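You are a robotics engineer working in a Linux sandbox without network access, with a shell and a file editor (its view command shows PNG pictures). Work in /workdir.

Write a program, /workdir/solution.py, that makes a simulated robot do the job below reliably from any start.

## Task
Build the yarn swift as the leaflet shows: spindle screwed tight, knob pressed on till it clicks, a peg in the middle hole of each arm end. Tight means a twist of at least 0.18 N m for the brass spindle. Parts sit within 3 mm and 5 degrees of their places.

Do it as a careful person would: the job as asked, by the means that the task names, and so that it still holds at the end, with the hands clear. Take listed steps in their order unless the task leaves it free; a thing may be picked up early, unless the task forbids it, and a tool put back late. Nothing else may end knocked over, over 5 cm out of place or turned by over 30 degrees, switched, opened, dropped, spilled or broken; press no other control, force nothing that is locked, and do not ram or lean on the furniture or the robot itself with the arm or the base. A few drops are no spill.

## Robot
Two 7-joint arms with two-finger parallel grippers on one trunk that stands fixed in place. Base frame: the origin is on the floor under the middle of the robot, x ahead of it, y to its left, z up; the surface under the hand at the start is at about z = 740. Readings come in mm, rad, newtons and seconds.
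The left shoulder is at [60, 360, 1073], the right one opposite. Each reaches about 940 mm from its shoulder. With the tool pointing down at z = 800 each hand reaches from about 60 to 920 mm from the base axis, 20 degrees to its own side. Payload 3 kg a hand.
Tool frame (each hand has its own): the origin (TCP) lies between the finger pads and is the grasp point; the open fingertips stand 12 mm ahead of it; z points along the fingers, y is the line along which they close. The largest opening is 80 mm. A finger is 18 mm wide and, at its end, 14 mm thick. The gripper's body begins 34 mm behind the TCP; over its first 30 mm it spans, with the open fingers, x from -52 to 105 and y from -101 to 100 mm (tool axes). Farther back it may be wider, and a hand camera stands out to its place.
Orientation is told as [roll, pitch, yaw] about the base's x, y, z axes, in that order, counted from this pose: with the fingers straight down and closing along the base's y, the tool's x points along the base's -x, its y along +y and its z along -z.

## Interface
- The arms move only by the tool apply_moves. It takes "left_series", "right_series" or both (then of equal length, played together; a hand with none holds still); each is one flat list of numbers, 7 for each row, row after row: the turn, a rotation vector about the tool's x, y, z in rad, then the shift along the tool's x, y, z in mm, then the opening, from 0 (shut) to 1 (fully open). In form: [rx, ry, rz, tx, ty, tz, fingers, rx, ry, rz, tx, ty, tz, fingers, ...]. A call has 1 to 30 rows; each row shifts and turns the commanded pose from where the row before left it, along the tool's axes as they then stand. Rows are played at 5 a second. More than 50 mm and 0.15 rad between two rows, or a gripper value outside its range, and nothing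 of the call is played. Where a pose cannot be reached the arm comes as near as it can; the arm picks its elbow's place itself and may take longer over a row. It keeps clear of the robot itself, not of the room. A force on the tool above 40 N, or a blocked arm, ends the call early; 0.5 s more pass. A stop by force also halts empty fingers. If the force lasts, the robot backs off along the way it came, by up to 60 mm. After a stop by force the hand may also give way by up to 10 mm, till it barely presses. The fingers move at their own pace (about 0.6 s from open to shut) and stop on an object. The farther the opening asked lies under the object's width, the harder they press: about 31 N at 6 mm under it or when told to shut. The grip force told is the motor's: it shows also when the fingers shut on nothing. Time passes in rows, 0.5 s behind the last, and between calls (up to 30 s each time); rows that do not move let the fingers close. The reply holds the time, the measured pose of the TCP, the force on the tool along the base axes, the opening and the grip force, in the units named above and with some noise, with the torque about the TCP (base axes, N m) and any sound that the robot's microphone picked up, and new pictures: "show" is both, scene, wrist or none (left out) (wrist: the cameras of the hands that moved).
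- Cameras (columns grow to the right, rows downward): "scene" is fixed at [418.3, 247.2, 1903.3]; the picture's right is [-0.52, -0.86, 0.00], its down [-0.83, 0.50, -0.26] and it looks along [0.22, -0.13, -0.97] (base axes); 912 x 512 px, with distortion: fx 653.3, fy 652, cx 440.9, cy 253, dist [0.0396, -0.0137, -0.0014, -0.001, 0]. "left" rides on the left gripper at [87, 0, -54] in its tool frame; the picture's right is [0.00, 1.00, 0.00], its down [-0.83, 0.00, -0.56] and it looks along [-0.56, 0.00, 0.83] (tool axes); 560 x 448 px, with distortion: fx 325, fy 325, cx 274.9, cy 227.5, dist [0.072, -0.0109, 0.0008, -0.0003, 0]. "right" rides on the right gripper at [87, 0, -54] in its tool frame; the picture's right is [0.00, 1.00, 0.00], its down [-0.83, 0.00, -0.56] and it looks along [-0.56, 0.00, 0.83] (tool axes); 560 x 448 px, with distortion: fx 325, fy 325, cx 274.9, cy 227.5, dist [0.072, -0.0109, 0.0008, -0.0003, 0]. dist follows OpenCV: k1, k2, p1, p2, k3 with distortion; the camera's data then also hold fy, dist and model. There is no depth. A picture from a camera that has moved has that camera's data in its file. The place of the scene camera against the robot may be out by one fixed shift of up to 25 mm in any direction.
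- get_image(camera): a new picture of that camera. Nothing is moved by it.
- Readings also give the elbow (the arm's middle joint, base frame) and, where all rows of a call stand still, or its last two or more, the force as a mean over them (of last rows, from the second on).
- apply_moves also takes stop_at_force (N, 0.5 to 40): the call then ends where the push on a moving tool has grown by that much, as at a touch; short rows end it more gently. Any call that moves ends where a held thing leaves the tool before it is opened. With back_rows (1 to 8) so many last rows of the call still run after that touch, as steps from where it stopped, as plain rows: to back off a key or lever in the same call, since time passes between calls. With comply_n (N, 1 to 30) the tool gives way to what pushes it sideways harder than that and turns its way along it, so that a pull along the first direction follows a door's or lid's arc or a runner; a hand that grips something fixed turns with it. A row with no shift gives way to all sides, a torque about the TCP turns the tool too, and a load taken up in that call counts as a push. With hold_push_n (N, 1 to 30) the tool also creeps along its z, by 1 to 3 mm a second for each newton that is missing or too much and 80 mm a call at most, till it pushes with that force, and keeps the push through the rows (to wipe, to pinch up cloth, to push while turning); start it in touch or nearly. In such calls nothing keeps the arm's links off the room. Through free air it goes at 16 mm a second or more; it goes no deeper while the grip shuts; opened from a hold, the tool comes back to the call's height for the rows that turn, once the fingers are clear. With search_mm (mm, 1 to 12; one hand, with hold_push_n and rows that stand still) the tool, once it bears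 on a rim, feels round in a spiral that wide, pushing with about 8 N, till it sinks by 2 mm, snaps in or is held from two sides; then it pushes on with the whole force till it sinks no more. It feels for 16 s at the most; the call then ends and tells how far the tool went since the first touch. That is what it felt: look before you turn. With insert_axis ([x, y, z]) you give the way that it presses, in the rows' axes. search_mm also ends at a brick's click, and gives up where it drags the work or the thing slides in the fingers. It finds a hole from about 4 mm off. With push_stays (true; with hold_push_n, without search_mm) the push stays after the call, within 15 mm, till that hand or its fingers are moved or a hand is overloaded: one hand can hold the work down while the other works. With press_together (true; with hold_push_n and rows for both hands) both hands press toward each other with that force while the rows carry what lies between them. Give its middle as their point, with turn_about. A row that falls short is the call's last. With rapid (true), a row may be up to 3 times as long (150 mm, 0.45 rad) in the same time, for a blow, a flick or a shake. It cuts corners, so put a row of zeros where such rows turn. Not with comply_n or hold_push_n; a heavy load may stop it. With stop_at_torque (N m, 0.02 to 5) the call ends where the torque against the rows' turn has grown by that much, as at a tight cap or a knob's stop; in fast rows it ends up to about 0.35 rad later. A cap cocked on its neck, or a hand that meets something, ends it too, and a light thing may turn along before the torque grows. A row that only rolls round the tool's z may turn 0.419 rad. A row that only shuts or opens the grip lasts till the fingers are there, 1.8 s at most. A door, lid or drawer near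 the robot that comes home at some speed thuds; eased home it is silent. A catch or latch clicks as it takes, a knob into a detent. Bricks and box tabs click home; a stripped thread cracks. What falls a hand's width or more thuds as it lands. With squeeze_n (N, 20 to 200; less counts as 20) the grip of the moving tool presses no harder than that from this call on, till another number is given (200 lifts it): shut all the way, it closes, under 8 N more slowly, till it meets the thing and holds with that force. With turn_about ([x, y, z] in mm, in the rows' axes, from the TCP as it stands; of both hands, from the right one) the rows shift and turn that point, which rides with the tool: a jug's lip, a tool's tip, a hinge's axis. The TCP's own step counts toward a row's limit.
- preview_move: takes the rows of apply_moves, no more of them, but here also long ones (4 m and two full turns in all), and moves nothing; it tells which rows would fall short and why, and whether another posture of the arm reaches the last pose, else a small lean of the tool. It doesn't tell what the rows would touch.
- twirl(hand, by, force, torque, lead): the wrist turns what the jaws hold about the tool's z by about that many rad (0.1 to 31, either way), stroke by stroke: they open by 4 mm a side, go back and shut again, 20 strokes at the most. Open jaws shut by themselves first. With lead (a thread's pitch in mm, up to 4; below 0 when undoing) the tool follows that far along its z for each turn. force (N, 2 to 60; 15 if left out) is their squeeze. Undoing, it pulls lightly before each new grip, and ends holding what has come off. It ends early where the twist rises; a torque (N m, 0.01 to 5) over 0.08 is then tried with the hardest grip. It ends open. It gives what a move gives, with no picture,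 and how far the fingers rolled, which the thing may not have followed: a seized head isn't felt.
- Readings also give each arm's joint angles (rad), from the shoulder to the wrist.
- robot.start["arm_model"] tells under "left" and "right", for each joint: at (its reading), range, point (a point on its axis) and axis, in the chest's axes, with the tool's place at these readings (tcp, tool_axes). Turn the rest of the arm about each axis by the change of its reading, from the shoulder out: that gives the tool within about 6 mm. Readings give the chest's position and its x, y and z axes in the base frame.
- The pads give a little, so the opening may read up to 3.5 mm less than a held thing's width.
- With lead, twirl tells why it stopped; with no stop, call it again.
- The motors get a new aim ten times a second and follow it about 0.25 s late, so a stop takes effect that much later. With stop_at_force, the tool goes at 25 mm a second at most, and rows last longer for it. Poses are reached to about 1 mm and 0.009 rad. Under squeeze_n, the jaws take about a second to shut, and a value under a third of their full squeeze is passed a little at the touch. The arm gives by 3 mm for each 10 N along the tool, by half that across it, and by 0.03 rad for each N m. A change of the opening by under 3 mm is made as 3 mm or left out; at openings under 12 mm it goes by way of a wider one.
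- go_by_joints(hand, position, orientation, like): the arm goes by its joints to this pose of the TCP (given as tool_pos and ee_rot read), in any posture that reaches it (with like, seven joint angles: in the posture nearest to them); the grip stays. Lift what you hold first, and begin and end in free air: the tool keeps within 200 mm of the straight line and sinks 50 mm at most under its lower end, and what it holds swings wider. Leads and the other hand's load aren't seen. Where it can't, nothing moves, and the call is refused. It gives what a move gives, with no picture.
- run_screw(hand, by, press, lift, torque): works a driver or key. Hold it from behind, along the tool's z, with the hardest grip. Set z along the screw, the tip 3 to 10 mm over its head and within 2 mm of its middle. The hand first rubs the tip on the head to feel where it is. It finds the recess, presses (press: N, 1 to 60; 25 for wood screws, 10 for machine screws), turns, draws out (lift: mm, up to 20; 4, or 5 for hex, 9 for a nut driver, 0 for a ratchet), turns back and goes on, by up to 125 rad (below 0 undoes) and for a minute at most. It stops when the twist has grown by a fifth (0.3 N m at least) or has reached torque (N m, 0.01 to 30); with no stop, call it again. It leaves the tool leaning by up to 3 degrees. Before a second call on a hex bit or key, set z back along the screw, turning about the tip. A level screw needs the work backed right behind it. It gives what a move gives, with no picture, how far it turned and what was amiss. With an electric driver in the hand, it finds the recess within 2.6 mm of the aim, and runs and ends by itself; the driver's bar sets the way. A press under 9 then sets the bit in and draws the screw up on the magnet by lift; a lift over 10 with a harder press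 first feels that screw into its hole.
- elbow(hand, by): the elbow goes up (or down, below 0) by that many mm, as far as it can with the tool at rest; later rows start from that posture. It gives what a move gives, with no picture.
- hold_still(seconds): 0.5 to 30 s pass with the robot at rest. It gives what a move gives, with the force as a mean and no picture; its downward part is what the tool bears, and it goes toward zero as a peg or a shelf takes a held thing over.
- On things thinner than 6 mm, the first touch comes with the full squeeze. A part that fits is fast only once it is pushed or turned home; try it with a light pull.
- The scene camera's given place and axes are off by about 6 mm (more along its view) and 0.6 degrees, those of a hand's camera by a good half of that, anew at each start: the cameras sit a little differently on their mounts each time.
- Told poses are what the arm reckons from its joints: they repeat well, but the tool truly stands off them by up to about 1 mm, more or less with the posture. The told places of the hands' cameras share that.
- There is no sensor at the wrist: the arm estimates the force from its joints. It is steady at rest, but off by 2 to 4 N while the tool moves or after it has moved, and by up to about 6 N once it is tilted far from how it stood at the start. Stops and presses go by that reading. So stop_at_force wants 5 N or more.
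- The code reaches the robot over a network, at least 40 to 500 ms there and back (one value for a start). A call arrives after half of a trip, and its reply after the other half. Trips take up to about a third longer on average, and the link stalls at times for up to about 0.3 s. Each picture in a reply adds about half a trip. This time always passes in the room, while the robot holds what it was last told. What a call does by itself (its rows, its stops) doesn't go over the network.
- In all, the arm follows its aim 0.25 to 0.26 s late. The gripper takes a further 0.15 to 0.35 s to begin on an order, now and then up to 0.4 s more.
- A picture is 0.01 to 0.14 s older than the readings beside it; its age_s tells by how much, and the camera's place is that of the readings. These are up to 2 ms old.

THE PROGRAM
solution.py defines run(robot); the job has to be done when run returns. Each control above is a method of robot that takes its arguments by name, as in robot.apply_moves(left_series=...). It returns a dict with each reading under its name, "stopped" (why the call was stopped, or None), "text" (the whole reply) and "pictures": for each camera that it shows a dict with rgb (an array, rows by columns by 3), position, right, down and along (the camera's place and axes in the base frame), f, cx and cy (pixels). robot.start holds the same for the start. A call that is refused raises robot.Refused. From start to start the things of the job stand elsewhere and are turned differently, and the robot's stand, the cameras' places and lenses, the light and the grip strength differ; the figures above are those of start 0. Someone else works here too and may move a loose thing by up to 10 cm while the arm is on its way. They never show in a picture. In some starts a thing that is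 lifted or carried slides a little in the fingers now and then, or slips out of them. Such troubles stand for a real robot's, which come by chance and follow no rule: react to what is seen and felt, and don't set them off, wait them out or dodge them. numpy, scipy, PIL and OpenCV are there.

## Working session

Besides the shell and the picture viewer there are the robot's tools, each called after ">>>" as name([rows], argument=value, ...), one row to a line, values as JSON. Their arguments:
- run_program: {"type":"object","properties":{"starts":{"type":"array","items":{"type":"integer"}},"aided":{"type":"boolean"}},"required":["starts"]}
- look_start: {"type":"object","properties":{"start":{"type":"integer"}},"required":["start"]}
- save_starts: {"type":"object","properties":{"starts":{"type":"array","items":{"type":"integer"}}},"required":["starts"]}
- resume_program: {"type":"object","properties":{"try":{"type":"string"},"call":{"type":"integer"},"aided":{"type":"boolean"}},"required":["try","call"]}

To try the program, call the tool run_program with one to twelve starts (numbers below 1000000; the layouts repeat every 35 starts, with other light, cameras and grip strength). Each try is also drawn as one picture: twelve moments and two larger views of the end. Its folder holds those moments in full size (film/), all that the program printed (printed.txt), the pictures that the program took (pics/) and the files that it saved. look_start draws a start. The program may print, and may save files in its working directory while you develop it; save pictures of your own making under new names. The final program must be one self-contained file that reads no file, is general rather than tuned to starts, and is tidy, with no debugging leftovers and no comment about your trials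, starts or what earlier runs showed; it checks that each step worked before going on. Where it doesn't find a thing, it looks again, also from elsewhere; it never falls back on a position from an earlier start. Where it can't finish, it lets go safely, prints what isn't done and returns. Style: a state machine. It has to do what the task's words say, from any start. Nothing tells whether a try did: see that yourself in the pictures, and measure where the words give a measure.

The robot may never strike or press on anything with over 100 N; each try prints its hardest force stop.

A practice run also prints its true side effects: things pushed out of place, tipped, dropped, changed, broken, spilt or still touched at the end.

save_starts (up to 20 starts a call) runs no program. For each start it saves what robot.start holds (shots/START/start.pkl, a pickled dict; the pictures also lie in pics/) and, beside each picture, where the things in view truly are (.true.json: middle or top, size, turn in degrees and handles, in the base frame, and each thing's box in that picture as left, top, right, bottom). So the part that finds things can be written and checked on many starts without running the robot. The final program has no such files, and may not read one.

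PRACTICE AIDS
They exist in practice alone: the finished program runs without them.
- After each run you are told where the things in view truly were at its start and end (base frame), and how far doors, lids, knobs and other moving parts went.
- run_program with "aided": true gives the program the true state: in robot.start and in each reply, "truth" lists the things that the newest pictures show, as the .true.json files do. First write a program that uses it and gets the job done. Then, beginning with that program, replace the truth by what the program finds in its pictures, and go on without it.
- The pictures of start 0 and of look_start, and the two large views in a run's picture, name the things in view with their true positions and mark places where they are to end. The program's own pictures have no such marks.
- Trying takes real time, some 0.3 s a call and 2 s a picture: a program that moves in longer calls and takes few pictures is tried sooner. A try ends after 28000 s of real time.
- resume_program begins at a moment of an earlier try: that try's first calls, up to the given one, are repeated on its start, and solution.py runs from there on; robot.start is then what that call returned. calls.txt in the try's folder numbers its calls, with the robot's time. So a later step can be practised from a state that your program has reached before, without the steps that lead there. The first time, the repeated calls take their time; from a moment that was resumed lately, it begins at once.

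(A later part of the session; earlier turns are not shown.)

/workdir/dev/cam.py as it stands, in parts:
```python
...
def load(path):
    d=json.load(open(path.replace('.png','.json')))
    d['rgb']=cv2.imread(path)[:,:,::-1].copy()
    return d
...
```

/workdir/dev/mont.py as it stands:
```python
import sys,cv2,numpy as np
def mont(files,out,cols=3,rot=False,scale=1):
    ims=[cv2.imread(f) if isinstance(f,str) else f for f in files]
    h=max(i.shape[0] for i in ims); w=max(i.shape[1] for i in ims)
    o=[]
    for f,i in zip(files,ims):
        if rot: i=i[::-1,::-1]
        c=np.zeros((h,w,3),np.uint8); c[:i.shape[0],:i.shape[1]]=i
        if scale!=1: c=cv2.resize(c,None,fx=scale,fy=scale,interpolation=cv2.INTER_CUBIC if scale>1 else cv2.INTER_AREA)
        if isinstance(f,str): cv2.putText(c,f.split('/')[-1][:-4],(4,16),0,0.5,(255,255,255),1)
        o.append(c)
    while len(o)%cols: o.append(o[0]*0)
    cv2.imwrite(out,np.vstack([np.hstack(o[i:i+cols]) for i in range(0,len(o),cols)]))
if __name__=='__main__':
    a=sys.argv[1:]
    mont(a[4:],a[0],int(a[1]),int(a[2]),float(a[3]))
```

```bash
cd /workdir; cat src/30_reach.py src/35_plan.py; cat dev/lib.py dev/f4.py dev/survey_prog.py
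```

```text
# ---------------------------------------------------------------- reach and clearance

UPPER_ARM_LENGTH, FOREARM_LENGTH, FOREARM_KINK = 326.6, 392.8, 0.212
WRIST_BEHIND, WRIST_ASIDE = 207.0, 88.0


class Posture:
    """How an arm with its elbow up stands for each of a stack of tool poses."""

    def __init__(self, arm, tools):
        tools = np.asarray(tools).reshape(-1, 4, 4)
        fingers = tools[:, :3, 2]
        flange = tools[:, :3, 3] - WRIST_BEHIND * fingers
        self.wrist = flange
        for _ in range(3):
            line = self.wrist - arm.shoulder
            self.stretch = np.linalg.norm(line, axis=1)
            opposite = (FOREARM_LENGTH ** 2 + self.stretch ** 2 - UPPER_ARM_LENGTH ** 2) / (2 * FOREARM_LENGTH * self.stretch)
            dip = (np.arccos(np.clip(opposite, -1, 1)) + FOREARM_KINK - np.arcsin(line[:, 2] / self.stretch))[:, None]
            outward = unit(line * (1, 1, 0))
            self.forearm = np.cos(dip) * outward - np.sin(dip) * UP
            aside = unit((self.forearm * fingers).sum(1, keepdims=True) * fingers - self.forearm)
            self.wrist = flange + WRIST_ASIDE * aside
        self.bend = (fingers * (-np.sin(dip) * outward - np.cos(dip) * UP)).sum(1)
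        roll = -np.arctan2((aside * tools[:, :3, 1]).sum(1), (aside * tools[:, :3, 0]).sum(1))
        middle = arm.roll_range.mean()
        self.roll = middle + wrap(roll - middle)
        self.roll_left = np.ptp(arm.roll_range) / 2 - abs(self.roll - middle)

    def possible(self):
        return (self.stretch < 717.5) & (self.stretch > 250) & (self.bend > 0.08) & (self.roll_left > 0.2)

    def strain(self):
        return (np.clip(self.stretch - 685, 0, None) / 20 + np.clip(0.7 - self.roll_left, 0, None) * 3
                + np.clip(0.35 - self.bend, 0, None) * 5)


GRIPPER = Shape(PLASTIC, [box((-25, 25), (-104, 104), (-103, -31), PLASTIC),
                          box((-55, -20), (-19, 19), (-79, -41), PLASTIC),
                          box((20, 116), (-19, 19), (-84, -44), PLASTIC),
                          Solid(np.r_[52 * circle(12) - 100 * UP, 52 * circle(12) - 295 * UP], PLASTIC)])


class Obstacles:
    """Points on everything that a hand, and what it holds, has to keep clear of."""

    def __init__(self, things, table):
        self.points = np.vstack([carry(thing.at, thing.shape.skin) for thing in things])
        self.table = table

    def clearance(self, things, within=12.0, floating=()):
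        """The least gap from the things to the obstacles, the walls and the table."""
        least = within
        for thing in things:
            corners = carry(thing.at, thing.shape.corners)
            low, high = corners.min(0), corners.max(0)
            least = min(least, low[1] - self.table.right + 5, self.table.left - high[1] + 5)
            if thing not in floating:
                least = min(least, low[2] - self.table.z)
            near = self.points[((self.points > low - within) & (self.points < high + within)).all(1)]
            if len(near) and least > -2:
                least = min(least, thing.shape.gap_to(carry(inverse(thing.at), near), within).min())
        return least

    def clear_of_arm(self, arm, tool):
        """Whether the wrist and the forearm keep well away."""
        posture = Posture(arm, tool)
        middles = posture.wrist - np.outer((0, 70, 140), posture.forearm)
        tall = self.points[self.points[:, 2] > middles[:, 2].min() - 85]
        return (middles[0, 2] > self.table.z + 85 and middles[:, 1].min() > self.table.right + 65
                and middles[:, 1].max() < self.table.left - 65
                and not (np.linalg.norm(tall[:, None] - middles, axis=2) < 85).any())

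    def room(self, arm, tool, width):
        """The widest gap beside each pad that a hand has at a grasp (0: none), and a cost of crowding."""
        body = self.clearance([Thing("gripper", GRIPPER, tool)])
        if body > 1 and self.clear_of_arm(arm, tool):
            for gap, margin, cost in ((10, 5, 0), (6, 3, 0.7), (3.5, 1.5, 2.5), (2, 0.7, 6)):
                fingers = fingers_at(tool, width + 2 * gap)
                if min(carry(finger.at, finger.shape.corners)[:, 2].min() for finger in fingers) < self.table.z + 1.5:
                    break
                if self.clearance(fingers, margin + 1, fingers) > margin:
                    return gap, cost + (12 - body) / 3
        return 0, np.inf


def gripper_at(tool, opening):
    return [Thing("gripper", GRIPPER, tool), *fingers_at(tool, opening)]

# ---------------------------------------------------------------- planning grasps

# One way for an arm to have a part in its fingers at some place; gap is the room beside each pad.
Hold = namedtuple("Hold", "cost arm grasp tool gap")
STAGING_COST = 7.0


def holds(arms, shape, at, obstacles, keys=None):
    """The best hold on a shape at a pose for each pair of arm and grasp that has one."""
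    found = {}
    for arm in arms:
        grasps = [grasp for grasp in shape.grasps if keys is None or (arm, grasp) in keys]
        if not grasps:
            continue
        tools = at @ shape.spins[None] @ np.array([grasp.tool for grasp in grasps])[:, None]
        posture = Posture(arm, tools)
        usable = posture.possible().reshape(tools.shape[:2]) & (tools[..., 2, 2] < 0.05) & (abs(tools[..., 2, 1]) < 0.1)
        strain = (posture.strain() + 0.25 * abs(posture.roll)).reshape(usable.shape) + 1 + tools[..., 2, 2]
        for grasp, own_tools, own_usable, own_strain in zip(grasps, tools, usable, strain):
            best = None
            for i in sorted(np.flatnonzero(own_usable), key=own_strain.__getitem__):
                cost = grasp.cost + own_strain[i]
                if best and best.cost <= cost:
                    break
                gap, crowding = obstacles.room(arm, own_tools[i], grasp.width)
                if gap and (not best or cost + crowding < best.cost):
                    best = Hold(cost + crowding, arm, grasp, own_tools[i], gap)
            if best:
                found[arm, grasp] = best
    return found


def best_pair(first, second):
    """The cheapest two holds, one from each place, with the same arm and grasp."""
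    pairs = [(hold.cost + second[key].cost - hold.grasp.cost, hold, second[key])
             for key, hold in first.items() if key in second]
    return min(pairs, key=lambda pair: pair[0], default=(np.inf, None, None))


def open_spots(arms, obstacles, reach, count):
    """Bare spots on the table that the arms reach easily, the roomiest first and well spread."""
    spots = PLAN[::8, ::8].reshape(-1, 3) + obstacles.table.z * UP
    distances = np.array([np.linalg.norm((spots - arm.shoulder)[:, :2], axis=1) for arm in arms])
    keep = (distances.min(0) < 720) & (obstacles.table.inset_at(spots) > 60)
    spots, distances = spots[keep], distances[:, keep]
    room = np.minimum(cKDTree(obstacles.points[:, :2]).query(spots[:, :2])[0], obstacles.table.inset_at(spots))
    merit = np.minimum(room, reach + 60) - 0.15 * np.clip(distances - 680, 0, 200).sum(0)
    chosen = []
    for spot in spots[np.argsort(-merit)]:
        if len(chosen) < count and all(np.linalg.norm(spot - other) > 60 for other in chosen):
            chosen.append(spot)
    return chosen


def stages(arms, shape, obstacles):
    """Poses on the table at which a part may be put down to be gripped anew."""
    for spot in open_spots(arms, obstacles, np.linalg.norm(shape.corners, axis=1).max(), 14):
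        for rest in shape.rests[:2]:
            turns = 1 if isinstance(shape, Turned) and tilt_of(rest.at) < 0.1 else 8
            for yaw in np.arange(turns) * (PI if isinstance(shape, Bar) else 2 * PI) / turns:
                part = Thing("staged", shape, flat(*spot, yaw) @ rest.at)
                on_table = obstacles.table.inset_at(carry(part.at, shape.corners)).min() > 20
                if on_table and obstacles.clearance([part], floating=[part]) > 10:
                    yield part.at


def plan_carry(arms, thing, goal, obstacles, reserved):
    """The first carry on a part's way to its goal: hold at the start, hold at the end, end pose.

    Where no grasp serves at both places, the part goes by way of one or two stages on the table,
    which keep clear of what is reserved as well.
    """
    shape = thing.shape
    at_start = holds(arms, shape, thing.at, obstacles)
    firm = {(arm, grasp) for arm in arms for grasp in shape.grasps if grasp.firm}
    at_goal = holds(arms, shape, goal, obstacles, firm)
    if not at_start or not at_goal:
        return None
    cost, pick, place = best_pair(at_start, at_goal)
    best = cost, pick, place, goal
    floor = min(hold.cost for hold in at_start.values()) + min(hold.cost for hold in at_goal.values()) + STAGING_COST
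    halfway = []
    for stage in stages(arms, shape, reserved):
        if best[0] < floor + 2 + len(halfway) / 15:
            break
        at_stage = holds(arms, shape, stage, obstacles, {*at_start, *at_goal})
        cost, pick, place = best_pair(at_start, at_stage)
        halfway.append((cost, pick, place, stage))
        cost += best_pair(at_stage, at_goal)[0] + STAGING_COST
        if cost < best[0]:
            best = cost, pick, place, stage
    if not np.isfinite(best[0]):
        changed = [way for way in halfway if abs(way[3][2, 2] - thing.at[2, 2]) > 0.5 and way[1]]
        best = min(changed or halfway, key=lambda way: way[0], default=best)
    return best[1:] if np.isfinite(best[0]) else None


def choose_site(arms, foot, others, table):
    """The pose of the lower foot at which the swift has the most room and both arms reach it."""
    points = np.vstack([carry(thing.at, thing.shape.skin) for thing in others])
    low = cKDTree(points[:, :2])
    tall = cKDTree(points[points[:, 2] > table.z + 45][:, :2])
    here = [(*foot.at[:2, 3], yaw_of(foot.at))]
    sites = np.array(here + list(itertools.product(range(440, 760, 15), range(-300, 300, 15), np.arange(12) * PI / 12)))
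    middles = sites[:, :2]
    spokes = sites[:, 2, None] + np.arange(4) * PI / 2
    spokes = np.stack([np.cos(spokes), np.sin(spokes)], -1)
    feet = middles[:, None, None] + spokes[:, :, None] * np.array([0, 30, 60, 85, 100])[:, None]
    holes = middles[:, None] + 110 * spokes
    room = low.query(feet, distance_upper_bound=120)[0].min((1, 2)) - 23
    reach = [np.linalg.norm(middles - arm.shoulder[:2], axis=1) for arm in arms]
    peg_reach = np.linalg.norm(holes - arms[-1].shoulder[:2], axis=2).max(1)
    cost = (np.clip(50 - room, 0, None) / 10 + (room < 8) * 100
            + np.clip(290 - tall.query(middles)[0], 0, None) / 15
            + np.clip(80 - table.inset_at(holes).min(1), 0, None) / 10 + (table.inset_at(holes).min(1) < 12) * 100
            + sum(np.clip(distance - 710, 0, None) for distance in reach) / 15
            + np.clip(peg_reach - 750, 0, None) / 10)
    cost[0] -= 2
    x, y, yaw = sites[cost.argmin()]
    return flat(x, y, table.z, yaw)
import glob,json,sys,os
_src=''.join(open(f).read() for f in sorted(glob.glob('/workdir/src/[0-9]*.py')))
open('/tmp/_all.py','w').write(_src)
exec(compile(_src,'/tmp/_all.py','exec'))
from mont import mont
CAM_NOM=np.eye(4); CAM_NOM[:3,:3]=np.array([[0,1,0],[-.8269,0,-.5624],[-.5624,0,.8269]]).T; CAM_NOM[:3,3]=(86.8,0,-53.5)
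def loadview(path,cams,width=80):
    d=json.load(open(path.replace('.png','.json'))); d['rgb']=cv2.imread(path)[:,:,::-1].copy()
    h='left' if 'left' in os.path.basename(path) else 'right'
    v=View(d,cams[h],[]); v.fingers=fingers_at(v.told@inverse(CAM_NOM),width); v.name=os.path.basename(path); return v
def draw(view,all_edges,s=2):
    im=cv2.resize(view.rgb.astype(np.uint8)[:,:,::-1],None,fx=s,fy=s,interpolation=cv2.INTER_CUBIC)
    for e in all_edges:
        if e.view is view:
            for p,ok,f in zip(view.pixels(carry(e.thing.at,e.local)),e.agreeing(),e.found):
                cv2.circle(im,tuple(int(round(x)) for x in ((p+.5)*s-.5)*16),16,(0,255,0) if ok else (0,0,255) if f else (255,0,255),-1,cv2.LINE_AA,4)
    return im
from lib import *
import time,pickle
def views_of(n):
    cams={h:Camera() for h in HANDS}
    fs=sorted(glob.glob(f'/workdir/survey/{n}/*t.png')); fs=fs[2:]+fs[:2]
    return cams,[loadview(f,cams) for f in fs]
def calibrate(V,T,cams,table,reaches):
    lift=Freedom(T,(0,0,20,0,0,0),np.eye(4))
    E=fit(V,T,[sliding(t) for t in T]+[lift]+[MountFreedom(c) for c in cams.values()]+[JitterFreedom(v) for v in V],T,reaches)
    table.z+=lift.moved[2]
    return E
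def do(n,verbose=True):
    t0=time.time()
    cams,V=views_of(n); table=Table(740.); table.trace(V)
    for rnd in range(2):
        T=[]; log=[]; O=[]
        if rnd:
            ev=plan_view(V,[v.cover(T0) for v in V],PAPER,table.z)
            x,y,yaw=peaks(np.where(table.inset>0,ev,-0.5),420,30,1)[0]
            lf=Thing('leaflet',LEAFLET,flat(x,y,table.z,wrap(yaw-PI/2,PI))@shift(-15)); fit(V,[lf],[sliding(lf)],T0+[lf],(8,4,2)); O=[lf]
            ev=plan_view(V,[v.cover(T0+O) for v in V],YARN,table.z+45)
            for x,y,_ in peaks(ev,100,100,1): O.append(Thing('yarn',YARN_BALL,flat(x,y,table.z)))
        for name,shape in [('block',BLOCK),('lower foot',LOWER_FOOT),('upper foot',UPPER_FOOT),('lower arm',LOWER_ARM),('upper arm',UPPER_ARM),('knob',KNOB),('spindle',SPINDLE)][:5+2*rnd]:
            m=search(V,shape,T+O,table,shape.rests)
            if name=='spindle': m=sorted(m+[try_pose(V,shape,T[0].at@SPINDLE_SLOT,T,(4,2))],key=lambda x:-x[0])
            if name=='block':
                m=sorted([(sum(try_pose(V[:4],PEG,p@s,[Thing('b',BLOCK,p)],(6,2))[0] for s in PEG_SLOTS)/4+sc,p) for sc,p in m[:2]],key=lambda x:-x[0])
            if not m: log.append(name+' NONE'); continue
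            other=[sc for sc,p in m if apart(p,m[0][1])[0]>10 or apart(p,m[0][1])[1]>0.5]
            log.append('%s %.2f/%.2f'%(name[:1]+name[6:7],m[0][0],other[0] if other else 0))
            T.append(Thing(name,shape,m[0][1]))
            if name=='block': T+=[Thing('peg',PEG,m[0][1]@s) for s in PEG_SLOTS]
        E=calibrate(V,T,cams,table,(8,5,3,2) if rnd==0 else (3,2)); T0=T
    sp=T[-1]; FL=shift(z=32)@about('x',PI)
    if tilt_of(sp.at)>1:
        c=[pin_contrast(V,a,T[:-1]+O) for a in (sp.at,sp.at@FL)]; log.append(str(np.round([x or -1 for x in c],2)))
        if (c[0] if c[0] is not None else 0.1)<(c[1] if c[1] is not None else 0.1): sp.at=sp.at@FL
    log.append(str(len(O)))
    print(n,'%.0fs z%.1f'%(time.time()-t0,table.z),*log,'|',*['%.2f'%agreement(E,t)[0] for t in T],flush=True)
    pickle.dump(dict(things=[(t.name,t.at) for t in O+T],mounts={h:c.mount for h,c in cams.items()},table=(table.z,table.inset,table.left,table.right)),open(f'/workdir/survey/lay{n}.pkl','wb'))
    return V,T,E,cams,table
SH={'block':BLOCK,'lower foot':LOWER_FOOT,'upper foot':UPPER_FOOT,'lower arm':LOWER_ARM,'upper arm':UPPER_ARM,'knob':KNOB,'spindle':SPINDLE,'peg':PEG,'leaflet':LEAFLET,'yarn':YARN_BALL}
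def layout(n,views=True):
    d=pickle.load(open(f'/workdir/survey/lay{n}.pkl','rb'))
    T=[Thing(k,SH[k],a) for k,a in d['things']]; table=Table(740.); table.z,table.inset,table.left,table.right=d['table']
    if not views: return T,table
    cams,V=views_of(n)
    for h in cams: cams[h].mount=d['mounts'][h]
    return V,T,cams,table
def crop(v,E,p,r=32,s=4):
    im=draw(v,E,s); c=(v.pixels(p)*s).astype(int); im=np.pad(im,((r*s,)*2,(r*s,)*2,(0,0)))
    return im[c[1]:c[1]+2*r*s,c[0]:c[0]+2*r*s]
if __name__=='__main__':
    for n in sys.argv[1:]: do(int(n))
import numpy as np, cv2, pickle
from scipy.spatial.transform import Rotation as Rot
R0=np.diag([-1.,1,-1])
def rpy(r,p,y): return Rot.from_euler('xyz',[r,p,y]).as_matrix()@R0
class M:
    def __init__(s,robot):
        s.r=robot; s.last=robot.start; s.op={'left':1.,'right':1.}; s.cmd={h:s.pose(h) for h in s.op}
    def pose(s,h):
        return np.array(s.last[h+'_tool_pos'],float), rpy(*s.last[h+'_ee_rot'])
    def rows(s,h,p,R,op=None,step=40,ang=0.13,n=1,frm=None):
        p0,Ra=frm or s.cmd[h]
        op=s.op[h] if op is None else op
        s.op[h]=op
        rv=Rot.from_matrix(Ra.T@R).as_rotvec()
        n=int(max(n,np.ceil(np.linalg.norm(p-p0)/step),np.ceil(np.linalg.norm(rv)/ang)))
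        out=[];Rc=Ra
        for i in range(n):
            out.append([*(rv/n),*(Rc.T@(p-p0)/n),op]); Rc=Rc@Rot.from_rotvec(rv/n).as_matrix()
        return out
    def play(s,h,rows,show=None,**kw):
        for i in range(0,len(rows),30):
            k=dict(kw)
            if show and i+30>=len(rows): k['show']=show
            s.last=s.r.apply_moves(**{h+'_series':[float(v) for r in rows[i:i+30] for v in r]},**k)
            if s.last['stopped']: print('stopped',s.last['stopped']); break
        return s.last
    def go(s,h,p,R,op=None,show=None,step=40,n=1,**kw):
        p=np.array(p,float)
        r=s.play(h,s.rows(h,p,R,op,step=step,n=n),show,**kw)
        q,Q=s.pose(h)
        s.cmd[h]=(q,Q) if r['stopped'] or np.linalg.norm(q-p)>8 else (p,R)
        pass
        return r
CAM=np.array([87,0,-54.]); ALONG=np.array([-.562,0,.827])
def lookpose(target,dist,R):
    return np.array(target)-dist*(R@ALONG)-R@CAM
def run(robot):
    m=M(robot)
    D=rpy(0,0,0)
    park={'left':[400,420,1060],'right':[400,-400,1060]}
    m.go('left',park['left'],D)
    for h,s in (('right',-1),('left',1)):
        m.go(h,[610,s*370,1080],rpy(0,0.35,0),show='wrist')
        m.go(h,[610,s*50,1080],rpy(0,0.35,0),show='wrist')
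        T=[700,300 if s>0 else -200,750]
        for ya,pi,d in ((-s*1.3,0.25,300),(0,-0.1,320),(s*1.2,0.25,300)):
            R=rpy(0,pi,ya)
            m.go(h,lookpose(T,d,R),R,show='wrist')
        m.go(h,park[h],D)
```

View /workdir/start0/pics/000_scene.png

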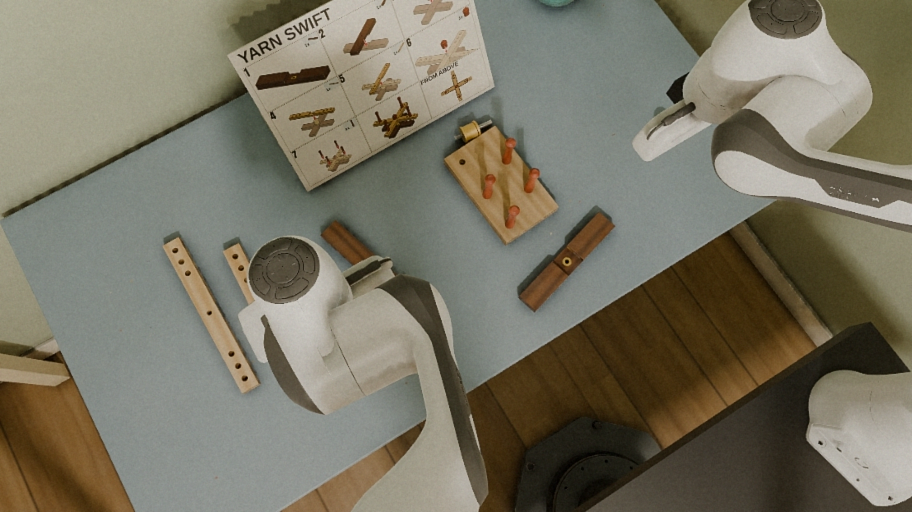

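```bash
cd /workdir; cat dev/p1.py dev/p3.py dev/plot.py dev/mont.py dev/pv.py; ls runs | head -50; ls runs/$(ls runs | tail -1); cat shots/0/*scene*.true.json 2>/dev/null | head -c 1500; ls shots/0
```

```text
from plot import *
class A:
    def __init__(s,n,y,r): s.name=n; s.shoulder=np.array([60,y,1073.]); s.roll_range=np.array(r)
arms=[A('L',360,(-2.077,3.648)),A('R',-360,(-3.648,2.077))]
def desc(h):
    g=h.grasp.tool; return '%s(%.0f,%.0f|w%.0f l%.0f g%.0f c%.0f)'%(h.arm.name,g[0,3],g[2,3],h.grasp.width,np.degrees(math.acos(-h.tool[2,2]-1e-9)),h.gap,h.cost)
def sim(n):
    t0=time.time()
    T,table=layout(n,False); d={t.name:t for t in T}; table.z=740.
    for t in T:
        if t.name!='peg' and t.name!='spindle': t.at[2,3]=740
    if 'yarn' in d and d['yarn'].at[0,3]<900: T.remove(d['yarn'])
    sp=d['spindle']
    if tilt_of(sp.at)>1: sp.at[2,3]=755.7
    if n==0: sp.at=flat(844,-78,740,np.radians(-95))@SPINDLE.rests[0].at
    if n in(23,): sp.at=sp.at@END_FOR_END@about('z',0)
    site=choose_site(arms,d['lower foot'],[t for t in T if t is not d['lower foot']],table)
    ghosts=[Thing('g',LOWER_ARM,site),Thing('g',LOWER_ARM,site@about('z',PI/2))]
    im=plot(T,table,0.26,(380,1050,-720,680),ghosts)
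    goals=[(d['lower foot'],site),(d['upper foot'],site@about('z',PI/2)),(sp,site@shift(z=25)),(d['lower arm'],site@shift(z=52)),(d['upper arm'],site@flat(0,0,52,PI/2)),(d['knob'],site@shift(z=70))]
    goals+=[(p,site@about('z',k*PI/2)@shift(110,0,70)) for k,p in enumerate([t for t in T if t.name=='peg'])]
    log=[]
    for t,g in goals:
        if apart(t.at,g)[0]<1: continue
        for leg in range(4):
            O=[o for o in T if o is not t]
            p=plan_carry(arms,t,g,Obstacles(O,table),Obstacles(O+ghosts,table))
            if p is None: log.append('**FAIL %s %d**'%(t.name,len(holds(arms,t.shape,t.at,Obstacles(O,table))))); break
            if p[2] is not g or max(p[0].cost,p[1].cost)>5 or t is sp: log.append(t.name[0]+t.name[6:7]+':'+desc(p[0])+('>' if p[2] is g else '~')+desc(p[1])[-13:])
            t.at=p[2]
            if p[2] is g: break
        t.at=g
    print(n,'%.0fs'%(time.time()-t0),*log,flush=True)
    cv2.putText(im,str(n),(3,18),0,0.6,(255,255,255),2); cv2.imwrite(f'/tmp/site{n:02d}.png',im)
if __name__=='__main__':
    for n in sys.argv[1:]: sim(int(n))
from p1 import *
def why(n,name):
    T,table=layout(n,False); d={t.name:t for t in T}; table.z=740.
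    t=d[name]; t.at[2,3]=755.7 if name=='spindle' else 740
    O=Obstacles([o for o in T if o is not t],table); rows=[]; arm=arms[1]
    S=Turned(RED)
    if name=='spindle':
        S.add_grasps(16,31.4,0,0,{a:0 for a in range(40,141,5)},back=7); S.add_grasps(55,7.8,0,0,{a:0 for a in range(40,141,5)},back=7)
        S.grasps+=[g for g in SPINDLE.grasps if g.width==32]
    else: S.add_grasps(19,28,0,0,{a:0 for a in range(0,51,5)},back=7)
    tall=O.points[O.points[:,2]>800]
    for g in S.grasps:
        for s in spins(72):
            tool=t.at@s@g.tool
            if tool[2,2]>0.05 or abs(tool[2,1])>0.2: continue
            p=Posture(arm,tool)
            if p.stretch[0]>718 or p.roll_left[0]<0.2: continue
            F=fingers_at(tool,g.width+7); b=O.clearance([Thing('g',GRIPPER,tool)]); f=O.clearance(F,6)
            if b<0 or f<1: continue
            rows.append((round(np.linalg.norm(tall-p.wrist,axis=1).min()),round(p.stretch[0]),round(p.roll_left[0],1),'w%d'%g.width,'l%.0f'%np.degrees(math.acos(-tool[2,2]-1e-9)),'roll%.2f'%tool[2,1],'body%.0f'%b,'fing%.1f'%f,p.wrist[0].round()))
    print(n,name,t.at[:2,3].round())
    for r in sorted(rows,key=lambda r:-r[0])[:2]: print('   ',*r)
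for n in (2,6,11,21,28,32): why(n,'spindle')
why(6,'knob')
from f4 import *
COL={BEECH:(120,190,230),WALNUT:(30,60,110),RED:(30,30,220),BRASS:(0,220,255),STEEL:(255,255,255),PAPER:(230,230,230),YARN:(160,160,0),RUBBER:(0,0,0),PLASTIC:(255,0,255)}
def plot(T,table,s=0.3,box=(380,1120,-760,700),wire=()):
    x0,x1,y0,y1=box; P=lambda p:np.c_[(y1-p[:,1])*s,(x1-p[:,0])*s]
    X,Y=np.meshgrid(np.arange(x1,x0,-1/s),np.arange(y1,y0,-1/s),indexing='ij')
    im=np.where(table.inset_at(np.dstack([X,Y]))[...,None]>0,np.uint8([130,115,100]),np.uint8([40,40,40])).copy()
    for sy in (360,-360):
        for r in (785,880): cv2.circle(im,tuple(P(np.array([[60,sy]]))[0].astype(int)),int(r*s),(90,90,90),1)
    for t in sorted(T,key=lambda t:t.at[2,3]):
        for so in t.shape.solids: cv2.fillConvexPoly(im,cv2.convexHull((P(carry(t.at,so.corners))*16).astype(np.int32)),COL[so.stuff],cv2.LINE_AA,4)
    for t in wire:
        for so in t.shape.solids: cv2.polylines(im,[cv2.convexHull((P(carry(t.at,so.corners))*16).astype(np.int32))],True,(0,255,0),1,cv2.LINE_AA,4)
    return im
if __name__=='__main__':
    ims=[]
    for n in range(35):
        T,table=layout(n,False); c=T[-1].at[:3,3]
        im=plot(T,table,0.85,(c[0]-190,c[0]+120,c[1]-155,c[1]+155)); cv2.putText(im,'%d d%.0f'%(n,math.hypot(c[0]-60,c[1]+360)),(3,18),0,0.6,(255,255,255),2); ims.append(im[:260,:260])
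    mont(ims,'/tmp/a.png',7,0)
import sys,cv2,numpy as np
def mont(files,out,cols=3,rot=False,scale=1):
    ims=[cv2.imread(f) if isinstance(f,str) else f for f in files]
    h=max(i.shape[0] for i in ims); w=max(i.shape[1] for i in ims)
    o=[]
    for f,i in zip(files,ims):
        if rot: i=i[::-1,::-1]
        c=np.zeros((h,w,3),np.uint8); c[:i.shape[0],:i.shape[1]]=i
        if scale!=1: c=cv2.resize(c,None,fx=scale,fy=scale,interpolation=cv2.INTER_CUBIC if scale>1 else cv2.INTER_AREA)
        if isinstance(f,str): cv2.putText(c,f.split('/')[-1][:-4],(4,16),0,0.5,(255,255,255),1)
        o.append(c)
    while len(o)%cols: o.append(o[0]*0)
    cv2.imwrite(out,np.vstack([np.hstack(o[i:i+cols]) for i in range(0,len(o),cols)]))
if __name__=='__main__':
    a=sys.argv[1:]
    mont(a[4:],a[0],int(a[1]),int(a[2]),float(a[3]))
class A: pass
def run(robot):
    rng=np.random.default_rng(1)
    st=robot.start; out=[]
    for h in HANDS:
        a=A(); m=st['arm_model'][h]; a.shoulder=np.array(m['point'][0])+st['chest position']; a.roll_range=np.array(m['range'][6])
        cur=pose(st[h+'_tool_pos']); cur[:3,:3]=Rotation.from_euler('xyz',st[h+'_ee_rot']).as_matrix(); cur=cur@DOWN
        p=Posture(a,cur); print(p.roll,st[h+'_joint angles'],p.bend,p.stretch)
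        k=0
        while k<60:
            az=rng.uniform(-0.1,0.8)*(1 if h=='right' else -1); d=rng.uniform(450,890)
            la=rng.uniform(-PI,PI); ln=rng.uniform(0,1.1)
            T=shift(60+d*math.cos(az),a.shoulder[1]+d*math.sin(az),rng.uniform(755,850))@pose(turn=ln*np.array([math.cos(la),math.sin(la),0]))@about('z',rng.uniform(-PI,PI))@DOWN
            p=Posture(a,T)
            if not(p.stretch[0]<722 and p.bend[0]>0 and p.roll_left[0]>0): continue
            if p.strain()[0]<0.8 and rng.random()<0.8: continue
            k+=1
            r0=Posture(a,cur).roll[0]; rows=[]; prev=cur
            for t in np.linspace(0,1,21)[1:]:
                ax=np.cross(cur[:3,2],T[:3,2]); ang=math.acos(np.clip(cur[:3,2]@T[:3,2],-1,1))
                F=pose(turn=unit(ax)*ang*t)@cur; F[:3,3]=cur[:3,3]+(T[:3,3]-cur[:3,3])*t
                F=F@about('z',r0+(p.roll[0]-r0)*t-Posture(a,F).roll[0])
                s=inverse(prev)@F; rows+=[*turn_of(s),*s[:3,3],1]; prev=F
            r=robot.preview_move(**{h+'_series':[float(x) for x in rows]})
            out.append((h,apart(prev,T),p.stretch[0],p.bend[0],p.roll_left[0],ln,r['text'],[k for k in r]))
    import pickle; pickle.dump(out,open('pv.pkl','wb'))
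001_start0
004_start0
005_start0
006_start0
007_start0
007_start1
007_start10
007_start11
007_start2
007_start3
007_start4
007_start5
007_start6
007_start7
007_start8
007_start9
008_start12
008_start13
008_start14
008_start15
008_start16
008_start17
008_start18
008_start19
008_start20
008_start21
008_start22
008_start23
009_start24
009_start25
009_start26
009_start27
009_start28
009_start29
009_start30
009_start31
009_start32
009_start33
009_start34
010_start37
calls.txt
film
film.png
pics
printed.txt
pv.pkl
solution.py
pics
start.pkl
```

```bash
cd /workdir/dev; export OMP_NUM_THREADS=1; python plot.py; ls /tmp/site*.png | head -3
```

```text
/tmp/site00.png
/tmp/site01.png
/tmp/site02.png
```

View /tmp/a.png

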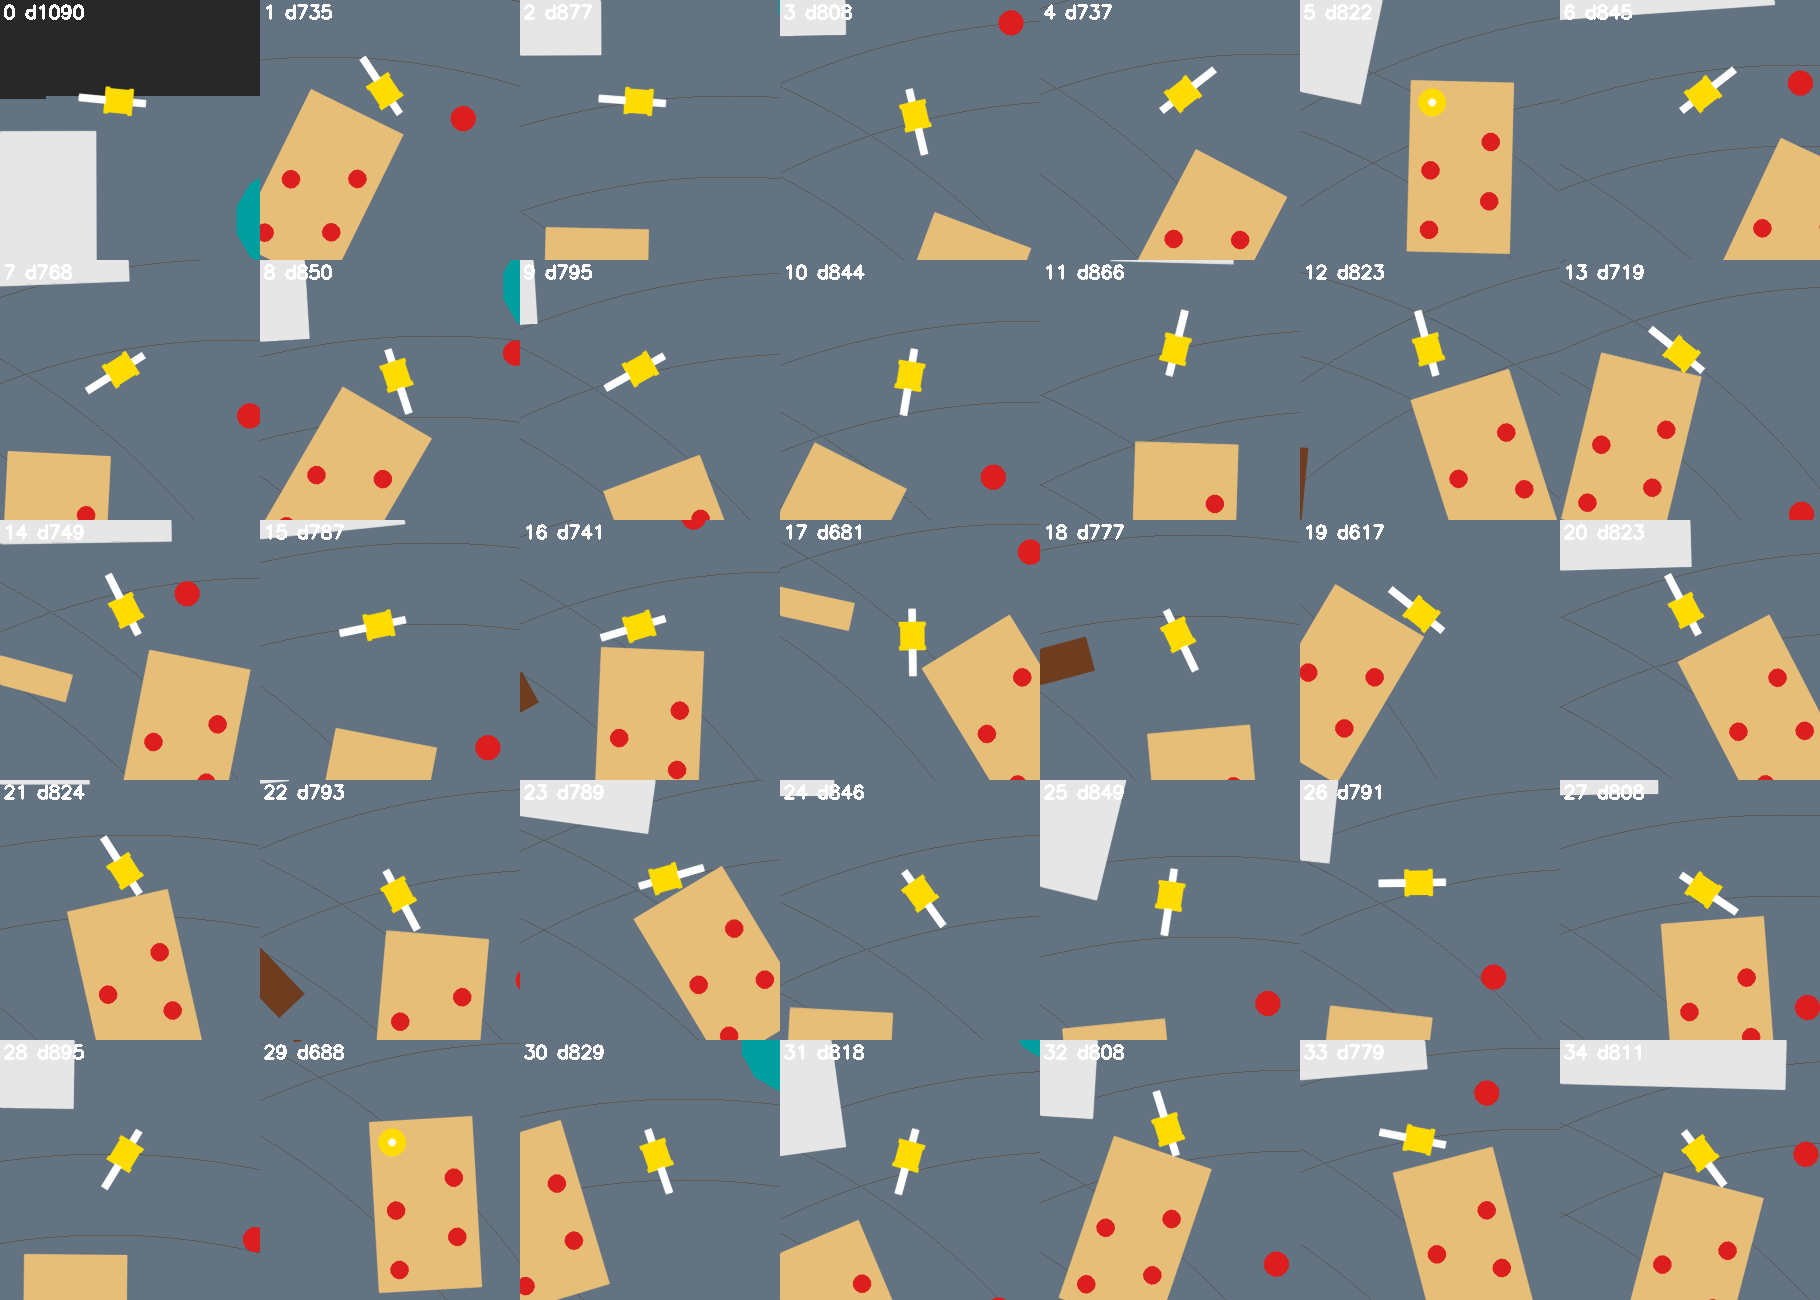

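```bash
cd /workdir; python -c "
import pickle
d=pickle.load(open('shots/0/start.pkl','rb'))
print([k for k in d]); m=d['arm_model']
print([k for k in m])
for h in ('left','right'): print(h,m[h])
print({k:[x for x in v] for k,v in d['pictures'].items()})
"; cat runs/006_start0/calls.txt | cut -c1-200 | head -30
```

```text
['stopped', 'text', 'clock', 'left_tool_pos', 'left_ee_rot', 'left_contact_force', 'left_moment', 'left_gripper_width', 'left_gripper_force', 'left_joint angles', 'left_elbow', 'right_tool_pos', 'right_ee_rot', 'right_contact_force', 'right_moment', 'right_gripper_width', 'right_gripper_force', 'right_joint angles', 'right_elbow', 'chest position', 'chest axes', 'pictures', 'arm_model']
['left', 'right']
left {'at': [0.09669, 0.06196, -0.00279, 2.12407, 0.00017, 0.95592, 0.09285], 'range': [[-2.86234, 2.86234], [-1.72788, 1.72788], [-2.86234, 2.86234], [0.10472, 3.03687], [-2.86234, 2.86234], [-0.57596, 3.12414], [-3.64774, 2.07694]], 'point': [[60.0, 360.0, 0.0], [60.0, 360.0, 0.0], [79.5, 358.1, 315.4], [161.4, 350.4, 310.3], [521.1, 316.6, 156.0], [521.1, 316.6, 156.0], [608.6, 308.4, 49.0]], 'axis': [[0.0, 0.0, -1.0], [0.0966, 0.9953, 0.0], [-0.0616, 0.006, -0.9981], [0.0937, 0.9956, 0.0002], [-0.8131, 0.0764, 0.5771], [0.0936, 0.9956, 0.0], [0.0004, 0.0, 1.0]], 'slides': [False, False, False, False, False, False, False], 'tcp': [608.6, 308.4, -51.0], 'tool_axes': [[-1.0, 0.0009, 0.0004], [0.0009, 1.0, 0.0], [-0.0004, 0.0, -1.0]]}
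right {'at': [0.09861, -0.02758, 0.08412, 2.20156, 0.00052, 0.96779, 0.18186], 'range': [[-2.86234, 2.86234], [-1.72788, 1.72788], [-2.86234, 2.86234], [0.10472, 3.03687], [-2.86234, 2.86234], [-0.57596, 3.12414], [-3.64774, 2.07694]], 'point': [[60.0, -360.0, 0.0], [60.0, -360.0, 0.0], [51.4, -360.9, 315.9], [132.4, -345.9, 318.1], [489.5, -280.2, 168.2], [489.5, -280.2, 168.2], [576.0, -264.5, 61.2]], 'axis': [[0.0, 0.0, 1.0], [-0.0985, 0.9951, 0.0], [-0.0274, -0.0027, 0.9996], [-0.1817, 0.9833, -0.0023], [0.81, 0.1484, -0.5674], [-0.1814, 0.9834, -0.0018], [0.0, -0.0018, -1.0]], 'slides': [False, False, False, False, False, False, False], 'tcp': [576.0, -264.6, -38.8], 'tool_axes': [[-1.0, -0.0006, 0.0], [-0.0006, 1.0, -0.0018], [0.0, -0.0018, -1.0]]}
{'scene': ['position', 'right', 'down', 'along', 'f', 'cx', 'cy', 'fy', 'dist', 'model', 'age_s', 'rgb'], 'right': ['position', 'right', 'down', 'along', 'f', 'cx', 'cy', 'fy', 'dist', 'model', 'age_s', 'rgb'], 'left': ['position', 'right', 'down', 'along', 'f', 'cx', 'cy', 'fy', 'dist', 'model', 'age_s', 'rgb']}
1 1.4 s apply_moves
2 3.7 s apply_moves
3 5.0 s go_by_joints
4 6.2 s go_by_joints
5 7.4 s go_by_joints
6 8.6 s go_by_joints
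7 10.2 s apply_moves
8 12.1 s apply_moves
9 14.1 s apply_moves
10 15.5 s apply_moves
11 16.6 s apply_moves
12 17.7 s apply_moves
13 18.9 s apply_moves
14 20.3 s apply_moves
15 22.4 s apply_moves
16 26.1 s apply_moves
17 27.7 s apply_moves
18 31.9 s apply_moves
19 33.7 s apply_moves
20 35.0 s apply_moves
21 38.6 s apply_moves
22 40.5 s apply_moves
23 42.1 s apply_moves
24 45.0 s apply_moves
25 46.8 s apply_moves
26 48.5 s apply_moves
27 50.6 s apply_moves
28 52.7 s apply_moves
29 56.3 s apply_moves
30 60.0 s apply_moves
```

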